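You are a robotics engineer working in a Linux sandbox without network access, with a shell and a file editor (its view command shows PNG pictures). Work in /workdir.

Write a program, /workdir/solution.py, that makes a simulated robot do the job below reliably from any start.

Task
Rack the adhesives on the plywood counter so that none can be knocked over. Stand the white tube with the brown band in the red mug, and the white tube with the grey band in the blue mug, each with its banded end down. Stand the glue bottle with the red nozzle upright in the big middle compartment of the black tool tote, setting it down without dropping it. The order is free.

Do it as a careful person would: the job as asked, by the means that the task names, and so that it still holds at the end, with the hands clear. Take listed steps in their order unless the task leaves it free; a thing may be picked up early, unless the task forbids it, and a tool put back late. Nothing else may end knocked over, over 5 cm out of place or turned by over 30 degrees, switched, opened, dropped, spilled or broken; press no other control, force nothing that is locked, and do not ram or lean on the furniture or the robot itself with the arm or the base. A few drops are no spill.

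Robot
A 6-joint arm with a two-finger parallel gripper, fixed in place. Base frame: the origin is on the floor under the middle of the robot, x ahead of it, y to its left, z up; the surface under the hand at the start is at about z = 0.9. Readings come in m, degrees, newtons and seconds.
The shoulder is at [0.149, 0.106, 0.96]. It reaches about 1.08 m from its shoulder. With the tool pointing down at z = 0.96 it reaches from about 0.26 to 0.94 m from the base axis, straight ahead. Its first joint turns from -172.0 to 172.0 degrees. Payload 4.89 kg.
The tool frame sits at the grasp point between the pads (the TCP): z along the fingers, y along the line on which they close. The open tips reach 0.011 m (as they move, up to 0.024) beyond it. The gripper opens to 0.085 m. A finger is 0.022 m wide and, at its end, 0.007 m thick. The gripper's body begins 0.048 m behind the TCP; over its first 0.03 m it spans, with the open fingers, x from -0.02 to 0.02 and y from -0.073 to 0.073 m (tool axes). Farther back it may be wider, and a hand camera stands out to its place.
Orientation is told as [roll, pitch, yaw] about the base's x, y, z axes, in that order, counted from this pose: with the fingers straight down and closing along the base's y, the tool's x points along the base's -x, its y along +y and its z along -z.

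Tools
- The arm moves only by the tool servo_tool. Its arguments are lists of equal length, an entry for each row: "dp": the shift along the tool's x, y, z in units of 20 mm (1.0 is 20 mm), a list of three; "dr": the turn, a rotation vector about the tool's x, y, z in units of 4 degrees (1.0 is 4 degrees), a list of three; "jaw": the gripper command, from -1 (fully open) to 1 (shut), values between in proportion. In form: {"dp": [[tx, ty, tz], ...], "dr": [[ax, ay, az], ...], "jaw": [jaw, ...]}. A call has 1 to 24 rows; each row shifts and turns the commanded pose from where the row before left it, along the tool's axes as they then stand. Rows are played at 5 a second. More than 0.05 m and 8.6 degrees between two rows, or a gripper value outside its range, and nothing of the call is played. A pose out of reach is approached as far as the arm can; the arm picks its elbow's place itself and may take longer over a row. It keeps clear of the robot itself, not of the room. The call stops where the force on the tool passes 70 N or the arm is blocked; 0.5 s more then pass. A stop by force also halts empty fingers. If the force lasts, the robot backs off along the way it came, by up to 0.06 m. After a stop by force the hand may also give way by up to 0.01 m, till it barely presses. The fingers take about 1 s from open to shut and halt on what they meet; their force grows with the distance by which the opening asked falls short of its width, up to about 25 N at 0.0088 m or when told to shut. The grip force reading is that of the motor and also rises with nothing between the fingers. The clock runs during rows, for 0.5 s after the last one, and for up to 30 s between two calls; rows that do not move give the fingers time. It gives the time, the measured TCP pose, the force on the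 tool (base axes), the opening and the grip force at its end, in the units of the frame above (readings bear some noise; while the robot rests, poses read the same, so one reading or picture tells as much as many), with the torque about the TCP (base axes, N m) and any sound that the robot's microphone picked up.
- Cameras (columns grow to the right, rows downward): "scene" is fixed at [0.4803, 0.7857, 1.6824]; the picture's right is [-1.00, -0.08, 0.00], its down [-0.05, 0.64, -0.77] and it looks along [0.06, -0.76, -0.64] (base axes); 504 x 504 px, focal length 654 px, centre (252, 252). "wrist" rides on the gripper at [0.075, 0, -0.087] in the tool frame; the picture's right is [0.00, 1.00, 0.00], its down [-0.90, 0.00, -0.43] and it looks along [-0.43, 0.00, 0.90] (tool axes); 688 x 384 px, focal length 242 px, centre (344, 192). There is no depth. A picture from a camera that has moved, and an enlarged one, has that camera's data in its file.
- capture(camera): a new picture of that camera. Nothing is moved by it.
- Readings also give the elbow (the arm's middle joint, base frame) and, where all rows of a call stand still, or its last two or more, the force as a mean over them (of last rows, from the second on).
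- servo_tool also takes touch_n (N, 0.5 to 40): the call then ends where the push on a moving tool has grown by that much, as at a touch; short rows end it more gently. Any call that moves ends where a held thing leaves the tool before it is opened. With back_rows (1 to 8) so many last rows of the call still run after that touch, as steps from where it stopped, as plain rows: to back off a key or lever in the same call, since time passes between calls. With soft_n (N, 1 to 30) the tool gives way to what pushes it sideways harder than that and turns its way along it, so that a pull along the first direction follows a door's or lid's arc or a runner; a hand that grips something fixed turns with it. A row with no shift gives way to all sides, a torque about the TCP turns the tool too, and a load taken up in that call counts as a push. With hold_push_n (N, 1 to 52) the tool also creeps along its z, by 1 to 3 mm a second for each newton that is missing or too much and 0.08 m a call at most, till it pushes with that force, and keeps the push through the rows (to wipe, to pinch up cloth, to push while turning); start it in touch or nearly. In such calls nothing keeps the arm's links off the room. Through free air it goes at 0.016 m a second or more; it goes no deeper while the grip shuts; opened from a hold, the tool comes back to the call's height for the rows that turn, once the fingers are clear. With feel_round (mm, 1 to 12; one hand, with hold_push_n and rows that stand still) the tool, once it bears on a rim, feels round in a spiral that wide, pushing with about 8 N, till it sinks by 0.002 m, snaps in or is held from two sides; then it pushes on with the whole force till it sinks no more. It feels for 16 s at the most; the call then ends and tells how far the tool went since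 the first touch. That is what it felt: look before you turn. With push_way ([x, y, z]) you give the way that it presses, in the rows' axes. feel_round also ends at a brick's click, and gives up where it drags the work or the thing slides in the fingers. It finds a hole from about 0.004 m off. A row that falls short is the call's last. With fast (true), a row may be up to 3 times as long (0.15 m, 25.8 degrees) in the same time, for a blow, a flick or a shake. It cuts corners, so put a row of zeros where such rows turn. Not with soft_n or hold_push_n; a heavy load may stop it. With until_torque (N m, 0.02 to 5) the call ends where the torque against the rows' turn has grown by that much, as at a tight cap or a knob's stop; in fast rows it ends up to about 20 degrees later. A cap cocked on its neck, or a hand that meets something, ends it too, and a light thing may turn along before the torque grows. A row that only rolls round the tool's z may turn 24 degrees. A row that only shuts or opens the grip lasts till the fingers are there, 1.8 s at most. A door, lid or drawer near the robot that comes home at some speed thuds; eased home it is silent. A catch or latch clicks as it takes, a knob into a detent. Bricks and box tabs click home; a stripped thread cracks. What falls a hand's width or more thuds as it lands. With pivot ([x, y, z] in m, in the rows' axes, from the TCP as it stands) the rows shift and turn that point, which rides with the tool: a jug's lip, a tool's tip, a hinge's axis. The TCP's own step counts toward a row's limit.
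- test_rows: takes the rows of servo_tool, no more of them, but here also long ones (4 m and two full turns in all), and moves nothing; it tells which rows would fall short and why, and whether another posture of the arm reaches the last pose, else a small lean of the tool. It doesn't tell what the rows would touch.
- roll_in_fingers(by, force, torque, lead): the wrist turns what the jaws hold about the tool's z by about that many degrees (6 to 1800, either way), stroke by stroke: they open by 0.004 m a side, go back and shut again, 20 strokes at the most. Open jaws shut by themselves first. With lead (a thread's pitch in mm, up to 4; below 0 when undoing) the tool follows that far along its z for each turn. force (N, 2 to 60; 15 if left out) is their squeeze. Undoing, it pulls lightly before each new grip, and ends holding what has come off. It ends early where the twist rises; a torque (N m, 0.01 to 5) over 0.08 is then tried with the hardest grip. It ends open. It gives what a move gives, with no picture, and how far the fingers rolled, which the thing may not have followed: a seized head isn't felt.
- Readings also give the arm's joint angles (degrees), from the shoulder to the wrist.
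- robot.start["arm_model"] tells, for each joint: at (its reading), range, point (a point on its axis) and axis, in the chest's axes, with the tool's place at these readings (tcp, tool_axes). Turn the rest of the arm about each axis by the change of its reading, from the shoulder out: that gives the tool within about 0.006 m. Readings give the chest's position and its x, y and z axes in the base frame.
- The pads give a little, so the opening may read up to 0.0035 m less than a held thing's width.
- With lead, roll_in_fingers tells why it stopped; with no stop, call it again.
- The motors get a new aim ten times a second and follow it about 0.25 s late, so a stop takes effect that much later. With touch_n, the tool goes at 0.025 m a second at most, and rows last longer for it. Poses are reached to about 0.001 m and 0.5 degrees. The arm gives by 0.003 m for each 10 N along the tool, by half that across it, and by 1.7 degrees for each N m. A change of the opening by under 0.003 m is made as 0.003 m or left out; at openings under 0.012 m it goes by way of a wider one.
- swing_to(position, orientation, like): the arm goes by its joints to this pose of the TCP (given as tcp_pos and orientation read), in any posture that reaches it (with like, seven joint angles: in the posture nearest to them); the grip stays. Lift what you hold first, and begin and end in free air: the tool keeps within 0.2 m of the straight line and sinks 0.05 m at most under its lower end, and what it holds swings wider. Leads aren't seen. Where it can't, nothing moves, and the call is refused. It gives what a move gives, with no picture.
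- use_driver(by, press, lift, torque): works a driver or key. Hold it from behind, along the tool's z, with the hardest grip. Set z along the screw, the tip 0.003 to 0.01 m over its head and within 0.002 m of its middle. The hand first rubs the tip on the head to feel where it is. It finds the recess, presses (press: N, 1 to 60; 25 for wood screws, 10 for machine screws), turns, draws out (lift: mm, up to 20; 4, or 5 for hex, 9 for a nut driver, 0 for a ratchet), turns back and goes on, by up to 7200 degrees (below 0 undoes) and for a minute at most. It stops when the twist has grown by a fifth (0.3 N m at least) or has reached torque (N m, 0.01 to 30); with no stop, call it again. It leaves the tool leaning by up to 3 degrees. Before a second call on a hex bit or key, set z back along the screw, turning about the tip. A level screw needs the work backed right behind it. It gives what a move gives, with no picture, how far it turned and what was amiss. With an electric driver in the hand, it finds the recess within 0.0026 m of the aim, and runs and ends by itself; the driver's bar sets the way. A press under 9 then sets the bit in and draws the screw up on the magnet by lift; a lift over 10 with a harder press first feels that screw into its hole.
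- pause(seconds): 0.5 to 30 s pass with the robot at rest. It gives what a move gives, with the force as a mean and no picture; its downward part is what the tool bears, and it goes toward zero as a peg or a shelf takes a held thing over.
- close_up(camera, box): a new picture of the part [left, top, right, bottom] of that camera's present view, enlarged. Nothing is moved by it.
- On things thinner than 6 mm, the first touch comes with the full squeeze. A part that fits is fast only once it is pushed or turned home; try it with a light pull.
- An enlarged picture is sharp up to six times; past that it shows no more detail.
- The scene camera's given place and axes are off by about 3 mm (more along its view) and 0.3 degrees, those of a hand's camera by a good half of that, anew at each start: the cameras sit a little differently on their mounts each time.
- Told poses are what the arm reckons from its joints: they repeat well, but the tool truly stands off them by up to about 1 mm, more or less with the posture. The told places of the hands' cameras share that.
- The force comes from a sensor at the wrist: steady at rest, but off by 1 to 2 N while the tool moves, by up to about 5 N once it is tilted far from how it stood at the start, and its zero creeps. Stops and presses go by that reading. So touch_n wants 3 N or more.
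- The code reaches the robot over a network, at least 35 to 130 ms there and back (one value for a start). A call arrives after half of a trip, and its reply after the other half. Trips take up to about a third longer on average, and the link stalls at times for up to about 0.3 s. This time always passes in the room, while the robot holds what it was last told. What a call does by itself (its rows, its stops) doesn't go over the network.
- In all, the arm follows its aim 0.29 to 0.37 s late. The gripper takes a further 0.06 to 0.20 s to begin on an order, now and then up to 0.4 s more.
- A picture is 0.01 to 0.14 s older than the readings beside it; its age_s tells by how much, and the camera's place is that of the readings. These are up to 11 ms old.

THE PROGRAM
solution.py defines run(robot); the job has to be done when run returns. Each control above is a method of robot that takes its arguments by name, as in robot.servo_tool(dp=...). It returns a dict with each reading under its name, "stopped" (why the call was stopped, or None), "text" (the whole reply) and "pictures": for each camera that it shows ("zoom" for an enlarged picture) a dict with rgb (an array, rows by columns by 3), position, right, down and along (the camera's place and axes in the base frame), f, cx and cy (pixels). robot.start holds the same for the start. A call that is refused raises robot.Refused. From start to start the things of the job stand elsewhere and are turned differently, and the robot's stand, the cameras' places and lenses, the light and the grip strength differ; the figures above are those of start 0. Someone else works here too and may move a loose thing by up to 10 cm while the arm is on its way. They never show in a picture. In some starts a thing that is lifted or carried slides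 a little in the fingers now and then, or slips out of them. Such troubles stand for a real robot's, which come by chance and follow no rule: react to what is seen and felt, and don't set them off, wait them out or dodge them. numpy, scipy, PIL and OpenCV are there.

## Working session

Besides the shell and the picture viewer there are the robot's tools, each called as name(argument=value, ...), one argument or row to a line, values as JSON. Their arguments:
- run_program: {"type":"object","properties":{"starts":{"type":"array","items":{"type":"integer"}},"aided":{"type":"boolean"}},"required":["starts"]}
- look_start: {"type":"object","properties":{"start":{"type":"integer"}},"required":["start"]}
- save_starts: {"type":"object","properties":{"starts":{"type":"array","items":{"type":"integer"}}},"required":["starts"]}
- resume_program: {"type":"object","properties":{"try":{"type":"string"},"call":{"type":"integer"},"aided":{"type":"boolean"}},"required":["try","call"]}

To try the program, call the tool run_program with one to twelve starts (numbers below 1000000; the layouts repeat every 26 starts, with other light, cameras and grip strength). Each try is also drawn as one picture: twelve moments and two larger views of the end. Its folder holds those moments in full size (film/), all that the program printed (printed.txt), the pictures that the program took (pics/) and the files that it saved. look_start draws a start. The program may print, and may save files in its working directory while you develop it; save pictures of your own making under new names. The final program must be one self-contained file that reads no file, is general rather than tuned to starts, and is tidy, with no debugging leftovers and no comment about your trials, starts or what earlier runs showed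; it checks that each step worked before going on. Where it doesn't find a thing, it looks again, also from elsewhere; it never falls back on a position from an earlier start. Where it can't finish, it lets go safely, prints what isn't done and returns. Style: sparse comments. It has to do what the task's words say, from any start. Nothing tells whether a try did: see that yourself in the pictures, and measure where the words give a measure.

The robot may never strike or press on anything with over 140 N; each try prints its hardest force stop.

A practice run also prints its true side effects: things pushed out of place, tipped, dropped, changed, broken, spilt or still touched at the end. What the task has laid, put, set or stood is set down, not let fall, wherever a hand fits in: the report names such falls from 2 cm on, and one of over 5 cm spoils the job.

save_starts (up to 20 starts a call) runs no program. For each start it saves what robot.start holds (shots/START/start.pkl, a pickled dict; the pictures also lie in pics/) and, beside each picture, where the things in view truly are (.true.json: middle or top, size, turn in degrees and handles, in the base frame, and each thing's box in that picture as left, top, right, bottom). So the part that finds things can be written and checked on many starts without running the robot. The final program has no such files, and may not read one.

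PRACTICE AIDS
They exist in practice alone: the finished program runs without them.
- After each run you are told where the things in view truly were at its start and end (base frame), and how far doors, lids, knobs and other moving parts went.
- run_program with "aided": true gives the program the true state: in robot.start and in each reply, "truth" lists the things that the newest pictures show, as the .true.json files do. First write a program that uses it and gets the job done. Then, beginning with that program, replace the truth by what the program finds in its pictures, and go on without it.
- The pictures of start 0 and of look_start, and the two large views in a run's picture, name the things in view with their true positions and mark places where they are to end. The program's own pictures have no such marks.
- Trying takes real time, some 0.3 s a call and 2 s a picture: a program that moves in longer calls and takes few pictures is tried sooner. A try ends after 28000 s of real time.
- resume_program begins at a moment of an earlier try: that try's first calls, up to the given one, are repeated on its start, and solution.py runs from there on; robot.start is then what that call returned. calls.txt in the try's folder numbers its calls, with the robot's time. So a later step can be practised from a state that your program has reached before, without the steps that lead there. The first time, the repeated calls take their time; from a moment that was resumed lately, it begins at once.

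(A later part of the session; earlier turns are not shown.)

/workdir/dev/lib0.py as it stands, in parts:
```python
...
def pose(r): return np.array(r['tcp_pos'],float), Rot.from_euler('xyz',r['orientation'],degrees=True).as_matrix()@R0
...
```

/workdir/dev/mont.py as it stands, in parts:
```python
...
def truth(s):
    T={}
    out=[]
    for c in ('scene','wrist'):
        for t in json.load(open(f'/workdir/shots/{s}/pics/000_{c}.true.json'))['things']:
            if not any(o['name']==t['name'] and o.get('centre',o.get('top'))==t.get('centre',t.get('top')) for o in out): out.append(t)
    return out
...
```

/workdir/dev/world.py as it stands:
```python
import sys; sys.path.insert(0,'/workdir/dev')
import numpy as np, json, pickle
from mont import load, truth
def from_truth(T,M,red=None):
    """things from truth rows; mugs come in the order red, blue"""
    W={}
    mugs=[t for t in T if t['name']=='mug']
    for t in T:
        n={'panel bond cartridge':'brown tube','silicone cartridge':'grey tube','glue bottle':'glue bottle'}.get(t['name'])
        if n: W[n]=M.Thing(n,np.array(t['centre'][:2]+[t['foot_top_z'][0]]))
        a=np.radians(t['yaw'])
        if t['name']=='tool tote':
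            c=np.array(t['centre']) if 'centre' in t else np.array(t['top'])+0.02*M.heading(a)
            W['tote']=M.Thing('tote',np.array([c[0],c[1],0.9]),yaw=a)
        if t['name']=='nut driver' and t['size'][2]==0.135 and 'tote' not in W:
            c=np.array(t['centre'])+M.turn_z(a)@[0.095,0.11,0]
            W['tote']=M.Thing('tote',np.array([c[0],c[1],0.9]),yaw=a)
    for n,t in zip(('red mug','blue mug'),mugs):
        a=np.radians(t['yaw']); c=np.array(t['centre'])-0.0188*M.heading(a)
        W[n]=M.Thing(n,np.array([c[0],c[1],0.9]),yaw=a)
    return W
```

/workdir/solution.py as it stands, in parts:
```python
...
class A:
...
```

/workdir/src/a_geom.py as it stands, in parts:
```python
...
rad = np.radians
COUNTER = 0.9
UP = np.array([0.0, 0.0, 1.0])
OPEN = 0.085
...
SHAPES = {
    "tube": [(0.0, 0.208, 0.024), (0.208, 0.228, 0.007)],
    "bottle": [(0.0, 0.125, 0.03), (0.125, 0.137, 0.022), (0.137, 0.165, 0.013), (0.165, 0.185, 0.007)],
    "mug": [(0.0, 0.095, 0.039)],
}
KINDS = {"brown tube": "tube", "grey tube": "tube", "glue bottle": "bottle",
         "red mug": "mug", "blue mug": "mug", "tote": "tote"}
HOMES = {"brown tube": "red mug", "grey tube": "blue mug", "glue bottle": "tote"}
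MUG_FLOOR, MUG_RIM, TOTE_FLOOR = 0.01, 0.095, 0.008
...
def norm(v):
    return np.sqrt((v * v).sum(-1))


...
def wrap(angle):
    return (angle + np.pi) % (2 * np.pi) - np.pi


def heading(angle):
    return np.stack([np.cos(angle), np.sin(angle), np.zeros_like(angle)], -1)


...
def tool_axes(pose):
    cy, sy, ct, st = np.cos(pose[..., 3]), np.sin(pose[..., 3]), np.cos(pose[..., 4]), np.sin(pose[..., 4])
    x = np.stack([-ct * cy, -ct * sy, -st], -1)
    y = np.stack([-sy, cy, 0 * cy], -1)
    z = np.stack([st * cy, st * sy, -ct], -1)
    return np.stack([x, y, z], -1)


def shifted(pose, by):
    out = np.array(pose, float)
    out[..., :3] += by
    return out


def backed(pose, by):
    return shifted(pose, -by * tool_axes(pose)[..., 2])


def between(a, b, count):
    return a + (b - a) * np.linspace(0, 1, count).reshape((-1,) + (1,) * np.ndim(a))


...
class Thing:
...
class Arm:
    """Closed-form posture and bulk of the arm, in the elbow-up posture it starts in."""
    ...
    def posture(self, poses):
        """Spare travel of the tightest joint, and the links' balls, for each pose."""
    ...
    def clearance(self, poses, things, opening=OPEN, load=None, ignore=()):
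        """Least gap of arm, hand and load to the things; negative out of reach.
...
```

```bash
cd /workdir; cat > src/b_plan.py <<'E'


ROOMY = 0.035
BACK_OFF = 0.12
TOTE_OPENING = 0.074


@dataclass
class Leg:
    """A pose at which to take or leave a thing, with the pose in free air that goes with it."""
    pose: np.ndarray
    clear: np.ndarray
    gap: float
    cost: float


def load_for(name, lean, height):
    """A thing in the tool frame, gripped at this height; it stands upright at tilt = lean."""
    axis = np.array([-np.sin(lean), 0, -np.cos(lean)])
    return Thing(name, np.array([0, 0, 0.003]) - height * axis, axis)


def lean_of(load):
    return np.arctan2(-load.axis[0], -load.axis[2])


def grips(thing):
    """The ways to hold a thing, each with a cost."""
    if not thing.upright:
        height = 0.135 if thing.kind == "tube" else 0.09
        return [(load_for(thing.name, rad(s * a), height), 0.002 * a + 0.1 * (s < 0))
                for a in (58, 65, 75, 90) for s in (1, -1)]
    if thing.kind == "tube":
        return [(load_for(thing.name, rad(a), 0.182), 0.004 * a) for a in (0, 10, 20, 30, 40, 50, 60)]
    return [(load_for(thing.name, rad(a), 0.102), 0.004 * (a - 37)) for a in (37, 45, 52, 58, 64, 70)]


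def poses_for(load, foot, yaws, tilt):
    poses = np.zeros((len(yaws), 5))
    poses[:, 3], poses[:, 4] = yaws, tilt
    poses[:, :3] = foot - tool_axes(poses) @ load.foot
    return poses


def carried(load, pose):
    axes = tool_axes(pose)
    return Thing(load.name, pose[:3] + axes @ load.foot, axes @ load.axis)


def gap_cost(gap):
    return 2 * (np.maximum(ROOMY - gap, 0) / ROOMY) ** 2 + np.where(gap < 0.004, 50 - 100 * gap, 0)


class Planner:
    def __init__(self, arm):
        self.arm = arm
        self.random = np.random.default_rng(0)

    def bearing(self, point):
        return np.arctan2(point[1] - self.arm.base[1], point[0] - self.arm.base[0])

    def best(self, poses, clear, gap, extra):
        strain = np.maximum(rad(15) - self.arm.posture(np.stack([poses, clear]))[0].min(0), 0)
        cost = gap_cost(gap) + strain + extra
        k = np.argmin(cost)
        return Leg(poses[k], clear[k], gap[k], cost[k])

    def take(self, thing, load, world, near=None):
        """The best way to come at a thing for this grip and lift it."""
        others = [t for t in world.values() if t.name != thing.name]
        lean, bearing = lean_of(load), self.bearing(thing.foot)
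        if thing.upright:
            yaws, tilt = bearing + rad(np.arange(-120, 121, 10)), lean
            if near is not None:
                yaws = np.append(yaws, near)
        else:
            yaw = np.arctan2(thing.axis[1], thing.axis[0]) + np.pi * (lean < 0)
            yaws, tilt = np.array([bearing + wrap(yaw - bearing)]), lean - np.sign(lean) * np.pi / 2
        poses = poses_for(load, thing.foot, yaws, tilt)
        lifted = shifted(poses, 0.025 * UP - 0.008 * heading(bearing))
        gap = self.arm.clearance(between(poses, backed(poses, BACK_OFF), 5), others).min(0)
        gap = np.minimum(gap, self.arm.clearance(lifted, others, 0.06))
        extra = 0.25 * (yaws - bearing) ** 2
        if near is not None:
            extra = extra + 0.3 * (abs(yaws - near) > 0.02)
        return self.best(poses, lifted, gap, extra)

    def leave(self, load, spots, yaws, rise, world, ignore, opening=OPEN, tilt=None, extra=0):
        """The best way to lower a load by rise onto one of the spots and withdraw."""
        others = [t for t in world.values() if t.name != load.name]
        tilt = lean_of(load) if tilt is None else tilt
        poses = poses_for(load, spots, yaws, tilt)
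        above = shifted(poses, rise * UP)
        width = 2 * SHAPES[load.kind][0][2]
        gap = self.arm.clearance(between(poses, above, 6), others, width, load, ignore + ("counter",)).min(0)
        gap = np.minimum(gap, self.arm.clearance(between(poses, backed(poses, BACK_OFF), 5), others, opening).min(0))
        return self.best(poses, above, gap, extra)

    def to_home(self, load, world, near=None):
        home = world[HOMES[load.name]]
        bearing = self.bearing(home.foot)
        if home.kind == "mug":
            yaws = bearing + rad(np.arange(-120, 121, 10))
            extra = 0.25 * (yaws - bearing) ** 2
            if near is not None:
                yaws, extra = np.append(yaws, near), np.append(extra, 0.25 * (near - bearing) ** 2 - 0.3)
            return self.leave(load, home.foot + MUG_FLOOR * UP, yaws, 0.105, world, (home.name,), extra=extra)
        along, turn = np.array(list(itertools.product(np.arange(-0.07, 0.011, 0.01), rad([0, -8, 8, 180])))).T
        spots = home.foot + along[:, None] * heading(home.yaw) + TOTE_FLOOR * UP
        yaws = bearing + wrap(home.yaw + turn - bearing)
        leg = self.leave(load, spots, yaws, 0.145, world, (), TOTE_OPENING, extra=2 * abs(along + 0.055))
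        leg.cost -= min(gap_cost(leg.gap), gap_cost(0.012))
        return leg

    def to_counter(self, load, world, spots, lying=False):
        """The best way to leave a load on free counter, to take it again with another grip."""
        turns = rad([0] if lying else [0, -30, 30, -60, 60, 150, -150])
        spots, turns = np.repeat(spots, len(turns), 0), np.tile(turns, len(spots))
        bearings = self.bearing(spots.T)
        extra = 0.25 * turns ** 2 + 3 * abs(norm(spots[:, :2] - self.arm.base[:2]) - 0.68) + 0.5 * abs(bearings)
        if not lying:
            return self.leave(load, spots, bearings + turns, 0.04, world, (), extra=extra)
        lean = lean_of(load)
        yaws = bearings + rad(100) * (lean < 0)
        feet = spots + SHAPES[load.kind][0][2] * UP - 0.1 * np.sign(lean) * heading(yaws)
        return self.leave(load, feet, yaws, 0.04, world, (), tilt=lean - np.sign(lean) * np.pi / 2, extra=extra)

    def move_for(self, name, world):
        """Cost, grip and way in for one thing, and whether that grip gets it home."""
        thing = world[name]
        options, again = [], None
        for load, cost in grips(thing):
            take = self.take(thing, load, world)
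            options.append((cost + take.cost + self.to_home(load, world).cost, load, take, True))
            if take.cost < 50:
                if again is None:
                    upright = Thing(name, thing.foot)
                    again = min(c + self.to_home(other, world).cost for other, c in grips(upright))
                options.append((cost + take.cost + again + 1.2 + (abs(lean_of(load)) > rad(70)), load, take, False))
        return min(options, key=lambda option: option[0])

    def homed(self, name, world):
        home = world[HOMES[name]]
        offset = -0.055 * heading(home.yaw) if home.kind == "tote" else 0
        return Thing(name, home.foot + offset + MUG_FLOOR * UP)

    def order(self, names, world):
        """The order in which the things are least in each other's way."""
        costs = {}

        def cost(done, name):
            if (done, name) not in costs:
                then = {**world, **{n: self.homed(n, world) for n in done}}
                costs[done, name] = self.move_for(name, then)[0]
            return costs[done, name]

        def total(order):
            return sum(cost(frozenset(order[:k]), name) * (1 - 0.01 * k) for k, name in enumerate(order))

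        best = min(itertools.permutations(names), key=total)
        return best, total(best)

    def route(self, start, goal, things, opening=OPEN, load=None):
        """Waypoints from start to goal that keep clear of the things, or None."""
        def judge(paths):
            stretches = [between(paths[:, k], paths[:, k + 1], 13) for k in range(paths.shape[1] - 1)]
            poses = np.concatenate(stretches)
            steps = norm(np.diff(poses, axis=0) * [1, 1, 1, 0.15, 0.15])
            gaps = self.arm.clearance(poses, things, opening, load)
            tight = np.maximum(0.06 - gaps, 0) ** 2
            if load is not None:
                foot = poses[..., 2] + tool_axes(poses)[..., 2, :] @ load.foot
                tight += 0.1 * np.maximum(COUNTER + 0.09 - foot, 0) ** 2
            return steps.sum(0) + 5000 * (steps * (tight[1:] + tight[:-1]) / 2).sum(0) + 10 * (gaps.min(0) < least)

        least = min(0.015, self.arm.clearance(np.stack([start, goal]), things, opening, load).min() - 0.003)
        spread = np.array([0.1, 0.1, 0.06, 0.3, 0.2 * (load is None)])
        inward = [np.append(-heading(self.bearing(p)), [0, 0]) for p in (start, goal)]
        paths = [between(start, goal, 4)]
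        for top, pull in itertools.product(max(start[2], goal[2]) + np.array([0, 0.05, 0.12, 0.2]), (0, 0.06, 0.15)):
            vias = [np.r_[p[:2], top, p[3:]] + pull * way for p, way in zip((start, goal), inward)]
            paths.append([start, *vias, goal])
        paths = np.array(paths)
        costs = judge(paths)
        for attempt in range(16):
            if attempt >= 4 and costs.min() < 10:
                break
            fresh = paths[self.random.choice(np.argsort(costs)[:4], 24)]
            scale = self.random.uniform(0.15, 1.0 + 0.1 * attempt, (24, 2, 1))
            fresh[:, 1:3] += self.random.normal(size=(24, 2, 5)) * spread * scale
            paths, costs = np.concatenate([paths, fresh]), np.concatenate([costs, judge(fresh)])
        best = paths[np.argmin(costs)]
        simpler = [best[[0, 3]], best[[0, 1, 3]], best[[0, 2, 3]], best]
        ranks = [judge(np.array([self.subdivided(path)]))[0] + 0.04 * len(path) for path in simpler]
        return simpler[np.argmin(ranks)][1:] if min(ranks) < 10 else None

    @staticmethod
    def subdivided(path):
        return np.concatenate([between(a, b, 4)[:3] for a, b in zip(path, path[1:])] + [path[-1:]])
E
cat > dev/plan_test.py <<'E'
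import sys,time; sys.path[:0]=['/workdir/dev']
import types, numpy as np
src=open('/workdir/src/a_geom.py').read()+open('/workdir/src/b_plan.py').read()
M=types.ModuleType('M'); sys.modules['M']=M; exec(src,M.__dict__)
from world import *
np.set_printoptions(precision=3,suppress=True)
for s in range(26):
    d=load(s); W=from_truth(truth(s),M)
    if 'tote' not in W and s<14: 
        W2=from_truth(truth(s+26),M)
        if 'tote' in W2: W['tote']=W2['tote']
    if 'tote' not in W: print(s,'no tote'); continue
    P=M.Planner(M.Arm(d)); t=time.time()
    order,c=P.order(list(M.HOMES),W); print(s,'%.2f'%c,'%.1fs'%(time.time()-t),end=' | ')
    for n in order:
        c,ld,take,direct=P.move_for(n,W); h=P.to_home(ld,W)
        t=time.time(); r=P.route(take.clear,h.clear,[x for x in W.values() if x.name!=n],0.06,ld) if direct else []
        print(n[:5],'%d'%np.degrees(M.lean_of(ld)),'D' if direct else 'STAGE','%d/%d'%(take.gap*1000,h.gap*1000),'y%d/%d'%(np.degrees(take.pose[3]-P.bearing(take.pose)),np.degrees(h.pose[3]-P.bearing(h.pose))),'r',None if r is None else len(r),'%.1fs'%(time.time()-t),end=' | ')
        W[n]=P.homed(n,W)
    print()
E
python3 dev/plan_test.py
```

```text
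0 0.28 5.1s | grey  0 D 39/32 y0/9 r 3 0.4s | brown 0 D 123/82 y0/0 r 3 0.4s | glue  37 D 78/9 y0/-34 r 3 0.4s | 
1 0.43 4.8s | glue  37 D 37/9 y40/-30 r 3 0.4s | brown 0 D 124/82 y0/0 r 3 0.3s | grey  10 D 119/55 y0/0 r 3 0.4s | 
2 0.30 4.1s | glue  45 D 66/8 y0/-41 r 3 0.4s | brown 0 D 114/82 y0/0 r 3 0.4s | grey  0 D 94/82 y0/0 r 3 0.4s | 
3 0.89 4.4s | brown 0 D 118/81 y0/0 r 3 0.3s | glue  52 D 27/6 y10/-29 r 3 0.3s | grey  10 D 37/61 y-10/0 r 3 0.3s | 
4 0.29 3.7s | brown 0 D 96/82 y0/0 r 3 0.3s | grey  0 D 123/82 y0/0 r 3 0.3s | glue  37 D 36/9 y-20/-31 r 3 0.3s | 
5 no tote
6 0.86 3.6s | brown 0 D 121/82 y0/0 r 3 0.4s | grey  40 D 25/35 y-50/0 r 3 0.4s | glue  37 D 29/9 y30/-21 r 3 0.3s | 
7 0.32 4.5s | glue  37 D 32/9 y10/-27 r 3 0.3s | brown 0 D 123/82 y0/0 r 3 0.4s | grey  10 D 107/81 y0/0 r 3 0.3s | 
8 0.34 3.6s | brown 0 D 106/82 y0/0 r 3 0.4s | grey  20 D 92/80 y0/0 r 3 0.4s | glue  37 D 35/9 y0/-27 r 3 0.3s | 
9 0.50 4.5s | glue  37 D 30/9 y40/-30 r 3 0.4s | brown 0 D 116/82 y0/0 r 3 0.4s | grey  20 D 119/80 y0/0 r 2 0.4s | 
10 0.27 4.0s | grey  0 D 106/82 y0/0 r 3 0.3s | glue  37 D 79/9 y0/-33 r 3 0.3s | brown 0 D 114/82 y0/0 r 3 0.3s | 
11 0.34 3.7s | brown 0 D 116/82 y0/0 r 3 0.3s | grey  20 D 47/55 y0/0 r 3 0.3s | glue  37 D 87/9 y0/-34 r 3 0.3s | 
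12 0.27 4.4s | brown 0 D 124/82 y0/0 r 3 0.5s | grey  0 D 118/82 y0/0 r 3 0.4s | glue  37 D 42/9 y10/-30 r 3 0.3s | 
13 0.66 4.5s | grey  20 D 106/80 y-20/0 r 3 0.5s | brown 0 D 124/82 y0/0 r 3 0.4s | glue  37 D 33/8 y0/-37 r 3 0.4s | 
14 0.30 4.3s | brown 0 D 98/82 y0/0 r 3 0.3s | grey  10 D 120/73 y0/0 r 3 0.3s | glue  37 D 85/8 y0/-41 r 3 0.3s | 
15 0.27 4.3s | brown 0 D 66/82 y0/0 r 3 0.3s | glue  37 D 65/9 y0/-32 r 3 0.4s | grey  0 D 124/82 y0/0 r 3 0.4s | 
16 0.43 4.4s | grey  29 D 118/80 y0/0 r 3 0.4s | glue  37 D 33/8 y0/-18 r 3 0.4s | brown 10 D 109/81 y0/0 r 3 0.4s | 
17 no tote
18 no tote
19 0.27 4.5s | brown 0 D 114/82 y0/0 r 3 0.3s | grey  0 D 100/81 y0/0 r 3 0.4s | glue  37 D 33/9 y0/-29 r 3 0.4s | 
20 no tote
21 0.42 5.0s | grey  40 D 96/54 y0/0 r 3 0.5s | brown 0 D 111/82 y0/0 r 3 0.3s | glue  37 D 83/9 y0/-27 r 3 0.3s | 
22 0.39 3.6s | grey  0 D 124/82 y0/0 r 3 0.3s | glue  37 D 57/9 y0/-29 r 3 0.3s | brown 0 D 122/35 y0/40 r 3 0.3s | 
23 0.35 3.6s | brown 0 D 72/64 y0/0 r 3 0.3s | glue  37 D 28/9 y10/-27 r 3 0.3s | grey  0 D 70/82 y0/0 r 3 0.3s | 
24 0.36 4.5s | brown 0 D 112/68 y0/0 r 3 0.3s | grey  20 D 32/59 y-10/0 r 3 0.4s | glue  37 D 75/9 y0/-25 r 3 0.4s | 
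25 0.35 4.1s | grey  20 D 115/80 y0/0 r 3 0.4s | glue  37 D 63/9 y0/-25 r 3 0.3s | brown 0 D 123/82 y0/0 r 3 0.4s | 
```

```bash
cd /workdir; cat > src/d_hand.py <<'E'


class Hand:
    """Moves the tool and keeps the newest readings."""

    def __init__(self, robot):
        self.robot = robot
        self.reading = robot.start
        self.jaw = -1.0

    @property
    def axes(self):
        turn = Rotation.from_euler("xyz", self.reading["orientation"], degrees=True).as_matrix()
        return turn @ np.diag([-1.0, 1.0, -1.0])

    @property
    def pose(self):
        x, y, z = self.reading["tcp_pos"]
        axes, bearing = self.axes, np.arctan2(y, x)
        yaw = bearing + wrap(np.arctan2(-axes[0, 1], axes[1, 1]) - bearing)
        return np.array([x, y, z, yaw, np.arctan2(-axes[2, 0], -axes[2, 2])])

    @property
    def width(self):
        return self.reading["grip_width"]

    def play(self, poses, **options):
        """Passes through the poses, a row for each; tells why it stopped, if it did."""
        for first in range(0, len(poses), 24):
            at, axes, dp, dr = self.pose[:3], self.axes, [], []
            for pose in poses[first:first + 24]:
                to = tool_axes(pose)
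                dp.append(((pose[:3] - at) @ axes / 0.02).tolist())
                dr.append((Rotation.from_matrix(axes.T @ to).as_rotvec(degrees=True) / 4).tolist())
                at, axes = pose[:3], to
            self.reading = self.robot.servo_tool(dp=dp, dr=dr, jaw=[self.jaw] * len(dp), **options)
            if self.reading["stopped"]:
                return self.reading["stopped"]
        return None

    def glide(self, goal, step=0.03):
        """A straight move that starts and ends softly."""
        start = self.pose
        rows = max(norm(goal[:3] - start[:3]) / step, norm(goal[3:] - start[3:]) / rad(6))
        parts = int(rows / 20) + 1
        count = int(np.ceil(rows / parts)) + 3
        speed = np.minimum(np.minimum(np.arange(1, count + 1), np.arange(count, 0, -1)), 3.0)
        share = np.cumsum(speed)[:, None] / speed.sum()
        stops = between(start, goal, parts + 1)
        for a, b in zip(stops, stops[1:]):
            why = self.play(a + (b - a) * share)
            if why:
                return why
        return None

    def settle(self, goal):
        for _ in range(2):
            error = goal - self.pose
            if norm(error[:3]) < 0.0012 and norm(error[3:]) < rad(0.5) or norm(error[:3]) > 0.03:
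                break
            self.play([goal, goal])

    def feel(self, goal, step, force):
        """A straight move that ends at a touch."""
        start = self.pose
        count = int(np.ceil(norm(goal[:3] - start[:3]) / step))
        return self.play(between(start, goal, max(count, 1) + 1)[1:], touch_n=force)

    def grip(self, opening):
        self.jaw = float(np.clip(1 - 2 * opening / OPEN, -1, 1))
        self.reading = self.robot.servo_tool(dp=[[0, 0, 0]], dr=[[0, 0, 0]], jaw=[self.jaw])

    def rest(self, seconds=0.5):
        self.reading = self.robot.pause(seconds=seconds)
E
cat > dev/aided_main.py <<'E'

import pickle
def from_truth(T, W):
    for t in T:
        n={'panel bond cartridge':'brown tube','silicone cartridge':'grey tube','glue bottle':'glue bottle'}.get(t['name'])
        if n:
            W[n]=Thing(n,np.array(t['centre'][:2]+[t['foot_top_z'][0]]))
            if t['tilt']>3: print('   TILTED',t)
        a=np.radians(t['yaw'])
        if t['name']=='tool tote':
            c=np.array(t['centre']) if 'centre' in t else np.array(t['top'])+0.02*heading(a)
            W['tote']=Thing('tote',np.array([c[0],c[1],0.9]),yaw=a)
    mugs=[t for t in T if t['name']=='mug']
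    for i,t in enumerate(mugs):
        a=np.radians(t['yaw']); c=np.array(t['centre'])-0.0188*heading(a); c[2]=0.9
        n=('red mug','blue mug')[i] if len(mugs)==2 else min(('red mug','blue mug'),key=lambda n:norm(W[n].foot-c))
        W[n]=Thing(n,c,yaw=a)

def run(robot):
    np.set_printoptions(precision=4,suppress=True,linewidth=150)
    H=Hand(robot); A=Arm(robot.start); P=Planner(A); W={}; REC=[]
    from_truth(robot.start['truth'],W)
    def look(tag,cams=('wrist','scene'),load=None):
        old=dict(W); T=[]; pics={}
        for c in cams:
            r=robot.capture(camera=c); pics[c]=r['pictures'][c]; from_truth(r['truth'],W); T+=r['truth']
        for n in W:
            if n in old and (load is None or n!=load.name) and norm(W[n].foot-old[n].foot)>0.003: print('   MOVED',n,old[n].foot,W[n].foot,'at',tag,r.get('clock'))
        REC.append(dict(tag=tag,pics=pics,pose=H.pose,width=H.width,truth=T,world={n:(t.foot,t.axis,t.yaw) for n,t in W.items()},load=None if load is None else (load.name,load.foot,load.axis)))
        pickle.dump(REC,open('rec.pkl','wb'))
    def say(tag):
        r=H.reading; print(tag,'t',r['clock'],H.pose[:3],np.degrees(H.pose[3:]).round(1),'w',r['grip_width'],'g',r['grasp_force'],'F',r['wrist_force'],'T',r['ft_torque'],r['stopped'] or '',[l for l in r['text'].split('\n') if 'sound' in l or 'heard' in l])
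    def go(goal,load=None):
        way=P.route(H.pose,goal,[t for t in W.values() if load is None or t.name!=load.name],H.width,load)
        for p in way:
            why=H.glide(p)
            if why: say('STOP'); print(H.reading['text']); return why
        H.settle(goal)
    p=H.pose; p[2]=1.38; H.glide(p)
    for b,r,z,t in ((25,0.42,1.42,10),(-5,0.45,1.42,22),(-35,0.42,1.42,10)):
        H.glide(np.r_[A.base[:2]+r*heading(rad(b))[:2],z,rad(b),rad(t)]); look('survey')
    todo=list(HOMES)
    while todo:
        n=P.order(todo,W)[0][0]; todo.remove(n); print('==',n)
        for k in range(4):
            c,ld,take,direct=P.move_for(n,W); was=W[n].foot
            go(backed(take.pose,BACK_OFF)); look('pre '+n)
            if norm(W[n].foot-was)<0.003: break
        print('lean',np.degrees(lean_of(ld)),direct,take.gap)
        H.glide(take.pose,0.02); H.settle(take.pose); say('at'); look('at '+n,('wrist',))
        H.grip(0); say('shut')
        H.glide(take.clear,0.01); say('lifted'); H.rest(); say('rest'); look('lifted '+n,load=ld)
        print('  held err',W[n].foot-carried(ld,H.pose).foot)
        why=None
        for k in range(4):
            leg=P.to_home(ld,W); was=W[HOMES[n]].foot
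            why=go(leg.clear,ld); say('above'); look('above '+n,load=ld)
            print('  held err',W[n].foot-carried(ld,H.pose).foot)
            if why or norm(W[HOMES[n]].foot-was)<0.003: break
        if why or H.width<0.03:
            H.rest(3); look('lost '+n); H.grip(OPEN); continue
        why=H.feel(shifted(leg.pose,0.015*UP),0.005,4); say('low')
        if not why: why=H.feel(shifted(leg.pose,-0.01*UP),0.002,4); say('touch')
        print('  dz',H.pose-leg.pose)
        H.grip(OPEN if KINDS[n]=='tube' else TOTE_OPENING); say('open')
        H.glide(backed(H.pose,BACK_OFF),0.02); say('back'); look('after '+n,load=ld); H.grip(OPEN)
        print('  end',W[n].foot-W[HOMES[n]].foot)
    go(np.r_[0.45,0,1.4,0,0.2]); look('end')
E
cat src/a_geom.py src/b_plan.py src/d_hand.py dev/aided_main.py > solution.py
```

```text
(no output)
```

run_program(
  starts=[0,1],
  aided=true,
)

```text
start 0: the program ran to its end; ended at 137 s after 82 calls; force stops 0; side effects: none; picture: runs/006_start0/film.png
truly, at the start (base frame, m): panel bond cartridge middle [0.514, -0.104, 1.014], turned 76.0 degrees; mug middle [0.341, -0.086, 0.947], turned -152.0 degrees; silicone cartridge middle [0.549, -0.207, 1.014], turned -28.0 degrees; mug middle [0.581, 0.153, 0.947], turned -51.0 degrees; glue bottle middle [0.763, -0.203, 0.992], turned -5.0 degrees
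truly, at the end (base frame, m): panel bond cartridge middle [0.357, -0.076, 1.021], turned 75.0 degrees; mug middle [0.341, -0.086, 0.947], turned -152.0 degrees; silicone cartridge middle [0.568, 0.168, 1.021], turned 24.0 degrees; mug middle [0.581, 0.153, 0.947], turned -51.0 degrees; glue bottle middle [0.605, 0.379, 1.0], turned 11.0 degrees
g 24.2 F [0.4, -0.4, 0.5] T [0.12, 0.02, 0.01]  []
lifted t 66.9 [ 0.5062 -0.1025  1.1099] [-13.    0.2] w 0.048 g 24.6 F [0.4, -0.4, -4.1] T [0.07, 0.05, 0.0]  []
rest t 68.0 [ 0.5062 -0.1025  1.1099] [-13.    0.2] w 0.048 g 23.8 F [0.5, -0.1, -3.9] T [0.02, 0.07, 0.0]  []
  held err [-0.0008 -0.0004  0.0001]
above t 75.5 [ 0.3577 -0.077   1.2002] [-14.5   0.2] w 0.048 g 24.7 F [0.4, -0.3, -3.4] T [0.03, 0.06, 0.0]  []
  held err [-0.0013  0.0002 -0.0002]
low t 80.3 [ 0.3582 -0.0776  1.111 ] [-14.5   0.1] w 0.048 g 24.5 F [0.4, -0.4, -3.7] T [0.06, 0.05, 0.01]  []
touch t 83.6 [ 0.357  -0.0771  1.092 ] [-14.5   0.3] w 0.048 g 24.6 F [0.9, -0.5, -2.8] T [0.04, 0.01, 0.02] stopped in row 13: the force on the tool changed by as much as was asked; the commanded pose now lies on the row's line, as far along as the tool got []
  dz [-0.0006  0.0001 -0.003   0.0007  0.0052]
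open t 85.1 [ 0.3569 -0.0771  1.0919] [-14.5   0.2] w 0.0853 g 0.0 F [0.4, -0.3, 0.0] T [0.03, 0.05, 0.01]  []
back t 87.9 [ 0.3565 -0.0767  1.2116] [-14.5  -0.1] w 0.0853 g 0.2 F [0.2, -0.6, -0.6] T [0.09, 0.02, -0.01]  []
  end [-0.0006  0.0012  0.007 ]
== glue bottle
lean 37.0 True 0.08186934880780701
at t 97.5 [ 0.7615 -0.2023  1.005 ] [-15.8  37. ] w 0.0853 g 0.2 F [-0.8, 0.9, 1.1] T [-0.08, 0.01, -0.09]  []
shut t 99.8 [ 0.7614 -0.2023  1.0052] [-15.7  37.1] w 0.0564 g 23.7 F [-1.5, 1.7, 1.4] T [-0.11, 0.03, -0.13]  []
lifted t 101.8 [ 0.7535 -0.2     1.0289] [-16.3  37. ] w 0.0564 g 23.7 F [-0.7, 0.8, -3.8] T [-0.07, -0.04, -0.07]  []
rest t 102.9 [ 0.7536 -0.2     1.0289] [-16.3  37. ] w 0.0564 g 23.7 F [-1.0, 0.5, -3.7] T [-0.04, -0.06, -0.05]  []
  held err [-0.0003 -0.0005 -0.0015]
above t 114.7 [0.6029 0.3789 1.1572] [ 0.1 36.8] w 0.0564 g 24.3 F [-0.8, 0.6, -3.2] T [-0.08, -0.02, -0.08]  []
  held err [ 0.0007 -0.0009 -0.0018]
low t 122.1 [0.6029 0.3786 1.0271] [ 0.2 36.8] w 0.0564 g 24.8 F [-0.3, 0.6, -3.4] T [-0.06, 0.03, -0.07]  []
touch t 124.8 [0.6028 0.3791 1.0136] [-0.4 37.2] w 0.0564 g 24.4 F [-0.5, 0.6, -1.2] T [-0.08, 0.13, -0.06] stopped in row 10: the force on the tool changed by as much as was asked; the commanded pose now lies on the row's line, as far along as the tool got []
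  dz [-0.0004  0.0001  0.0012 -0.0063  0.0035]
open t 126.2 [0.6028 0.3791 1.0136] [-0.4 37.2] w 0.0741 g 0.0 F [-0.4, 0.6, 0.5] T [-0.06, -0.01, -0.07]  []
back t 128.8 [0.5306 0.379  1.1086] [-0.3 37.2] w 0.0741 g 0.1 F [0.4, 0.6, 0.3] T [-0.05, 0.09, -0.07]  []
  end [-0.07   0.     0.008]

start 1: the program crashed; ended at 30 s after 17 calls; force stops 0; side effects: none; picture: runs/006_start1/film.png
truly, at the start (base frame, m): panel bond cartridge middle [0.521, -0.184, 1.014], turned -99.0 degrees; mug middle [0.61, 0.014, 0.947], turned 174.0 degrees; silicone cartridge middle [0.649, -0.326, 1.014], turned -29.0 degrees; mug middle [0.818, 0.127, 0.947], turned -137.0 degrees; glue bottle middle [0.966, 0.167, 0.992], turned -46.0 degrees; tool tote top [0.755, 0.379, 0.908], turned 0.0 degrees
truly, at the end (base frame, m): panel bond cartridge middle [0.521, -0.184, 1.014], turned -99.0 degrees; mug middle [0.61, 0.014, 0.947], turned 174.0 degrees; silicone cartridge middle [0.649, -0.326, 1.014], turned -29.0 degrees; mug middle [0.818, 0.127, 0.947], turned -137.0 degrees; glue bottle middle [0.966, 0.167, 0.992], turned -46.0 degrees; tool tote top [0.755, 0.379, 0.908], turned 0.0 degrees; nut driver middle [0.895, 0.269, 0.995], turned 0.0 degrees; tool tote middle [0.775, 0.379, 1.042], turned 0.0 degrees; nut driver middle [0.68, 0.269, 0.983], turned 0.0 degrees; bar clamp middle [1.288, 0.347, 0.911], turned -90.0 degrees; first clamp jaw middle [1.285, 0.37, 0.911], slid to 0.0 (shut 0.0, open 0.07); first clamp pad middle [1.32, 0.347, 0.911], slid to 0.0 (shut 0.0, open 0.012); setting block middle [1.4, 0.1, 0.975], turned -90.0 degrees
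truly, parts that move: first clamp jaw slides from 0 (shut) to 70 (open) mm: 0 at the start, 0 to 0 on the way, 0 at the end; first clamp pad slides from 0 (shut) to 12 (open) mm: 0 at the start, 0 to 0 on the way, 0 at the end
== glue bottle
lean 37.0 True 0.0376003290819417
at t 29.7 [0.9655 0.1656 1.0045] [50.2 37.1] w 0.0852 g 0.1 F [0.4, 0.0, 0.6] T [-0.07, 0.07, 0.03]  []
Traceback (most recent call last):
  File "solution.py", line 547, in run
    H.glide(take.pose,0.02); H.settle(take.pose); say('at'); look('at '+n,('wrist',))
                                                             ~~~~^^^^^^^^^^^^^^^^^^^^
  File "solution.py", line 523, in look
    r=robot.capture(camera=c); pics[c]=r['pictures'][c]; from_truth(r['truth'],W); T+=r['truth']
                                                         ~~~~~~~~~~^^^^^^^^^^^^^^
  File "solution.py", line 506, in from_truth
    a=np.radians(t['yaw'])
                 ~^^^^^^^
KeyError: 'yaw'
```

```bash
cd /workdir; head -20 runs/006_start0/printed.txt; sed -i "s/a=np.radians(t\['yaw'\])$/a=np.radians(t.get('yaw',0))/" dev/aided_main.py; cat src/a_geom.py src/b_plan.py src/d_hand.py dev/aided_main.py > solution.py
```

```text
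== grey tube
lean 0.0 True 0.039435411464923596
at t 23.7 [ 0.5497 -0.207   1.0844] [-23.   -0.1] w 0.0853 g 0.2 F [0.0, -0.1, 0.2] T [0.02, 0.0, 0.0]  []
shut t 26.3 [ 0.5496 -0.207   1.0846] [-23.  -0.] w 0.0477 g 24.4 F [0.3, -0.8, 0.5] T [0.01, 0.06, 0.0]  []
lifted t 28.3 [ 0.5416 -0.2033  1.1104] [-23.   -0.1] w 0.0477 g 25.0 F [0.4, -0.1, -3.9] T [0.03, 0.06, -0.02]  []
rest t 29.4 [ 0.5415 -0.2032  1.1104] [-23.   -0.1] w 0.0477 g 24.7 F [0.1, -0.3, -4.0] T [0.06, 0.01, -0.02]  []
  held err [-0.0002  0.0001  0.0006]
above t 41.1 [0.5699 0.1669 1.1999] [27.8  0.1] w 0.0477 g 24.5 F [0.5, -0.4, -3.8] T [0.07, 0.06, 0.01]  []
  held err [-0.0002 -0.0001  0.0001]
low t 45.7 [0.5691 0.1692 1.1105] [28.4  0.1] w 0.0477 g 24.7 F [-0.2, 0.4, -3.5] T [-0.05, -0.02, 0.0]  []
touch t 48.8 [0.5683 0.1678 1.0918] [28.4  0.1] w 0.0477 g 24.1 F [0.9, -0.3, -2.0] T [0.07, 0.07, 0.02] stopped in row 12: the force on the tool changed by as much as was asked; the commanded pose now lies on the row's line, as far along as the tool got []
  dz [-0.0009  0.0002 -0.0032  0.0031  0.0017]
open t 50.4 [0.5683 0.1678 1.0918] [28.4  0.1] w 0.0853 g 0.1 F [0.2, -0.3, 0.5] T [0.04, 0.03, 0.01]  []
back t 53.0 [0.5679 0.1677 1.2114] [28.4 -0. ] w 0.0853 g 0.0 F [0.1, -0.6, -0.3] T [0.09, 0.01, 0.01]  []
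  end [-0.0012  0.0004  0.007 ]
== brown tube
lean 0.0 True 0.12361815799030383
at t 62.5 [ 0.5143 -0.104   1.085 ] [-13.    0.2] w 0.0853 g 0.0 F [0.4, -0.3, 0.3] T [0.06, 0.05, 0.01]  []
shut t 64.9 [ 0.5144 -0.104   1.085 ] [-13.    0.2] w 0.048 g 24.2 F [0.4, -0.4, 0.5] T [0.12, 0.02, 0.01]  []
lifted t 66.9 [ 0.5062 -0.1025  1.1099] [-13.    0.2] w 0.048 g 24.6 F [0.4, -0.4, -4.1] T [0.07, 0.05, 0.0]  []
```

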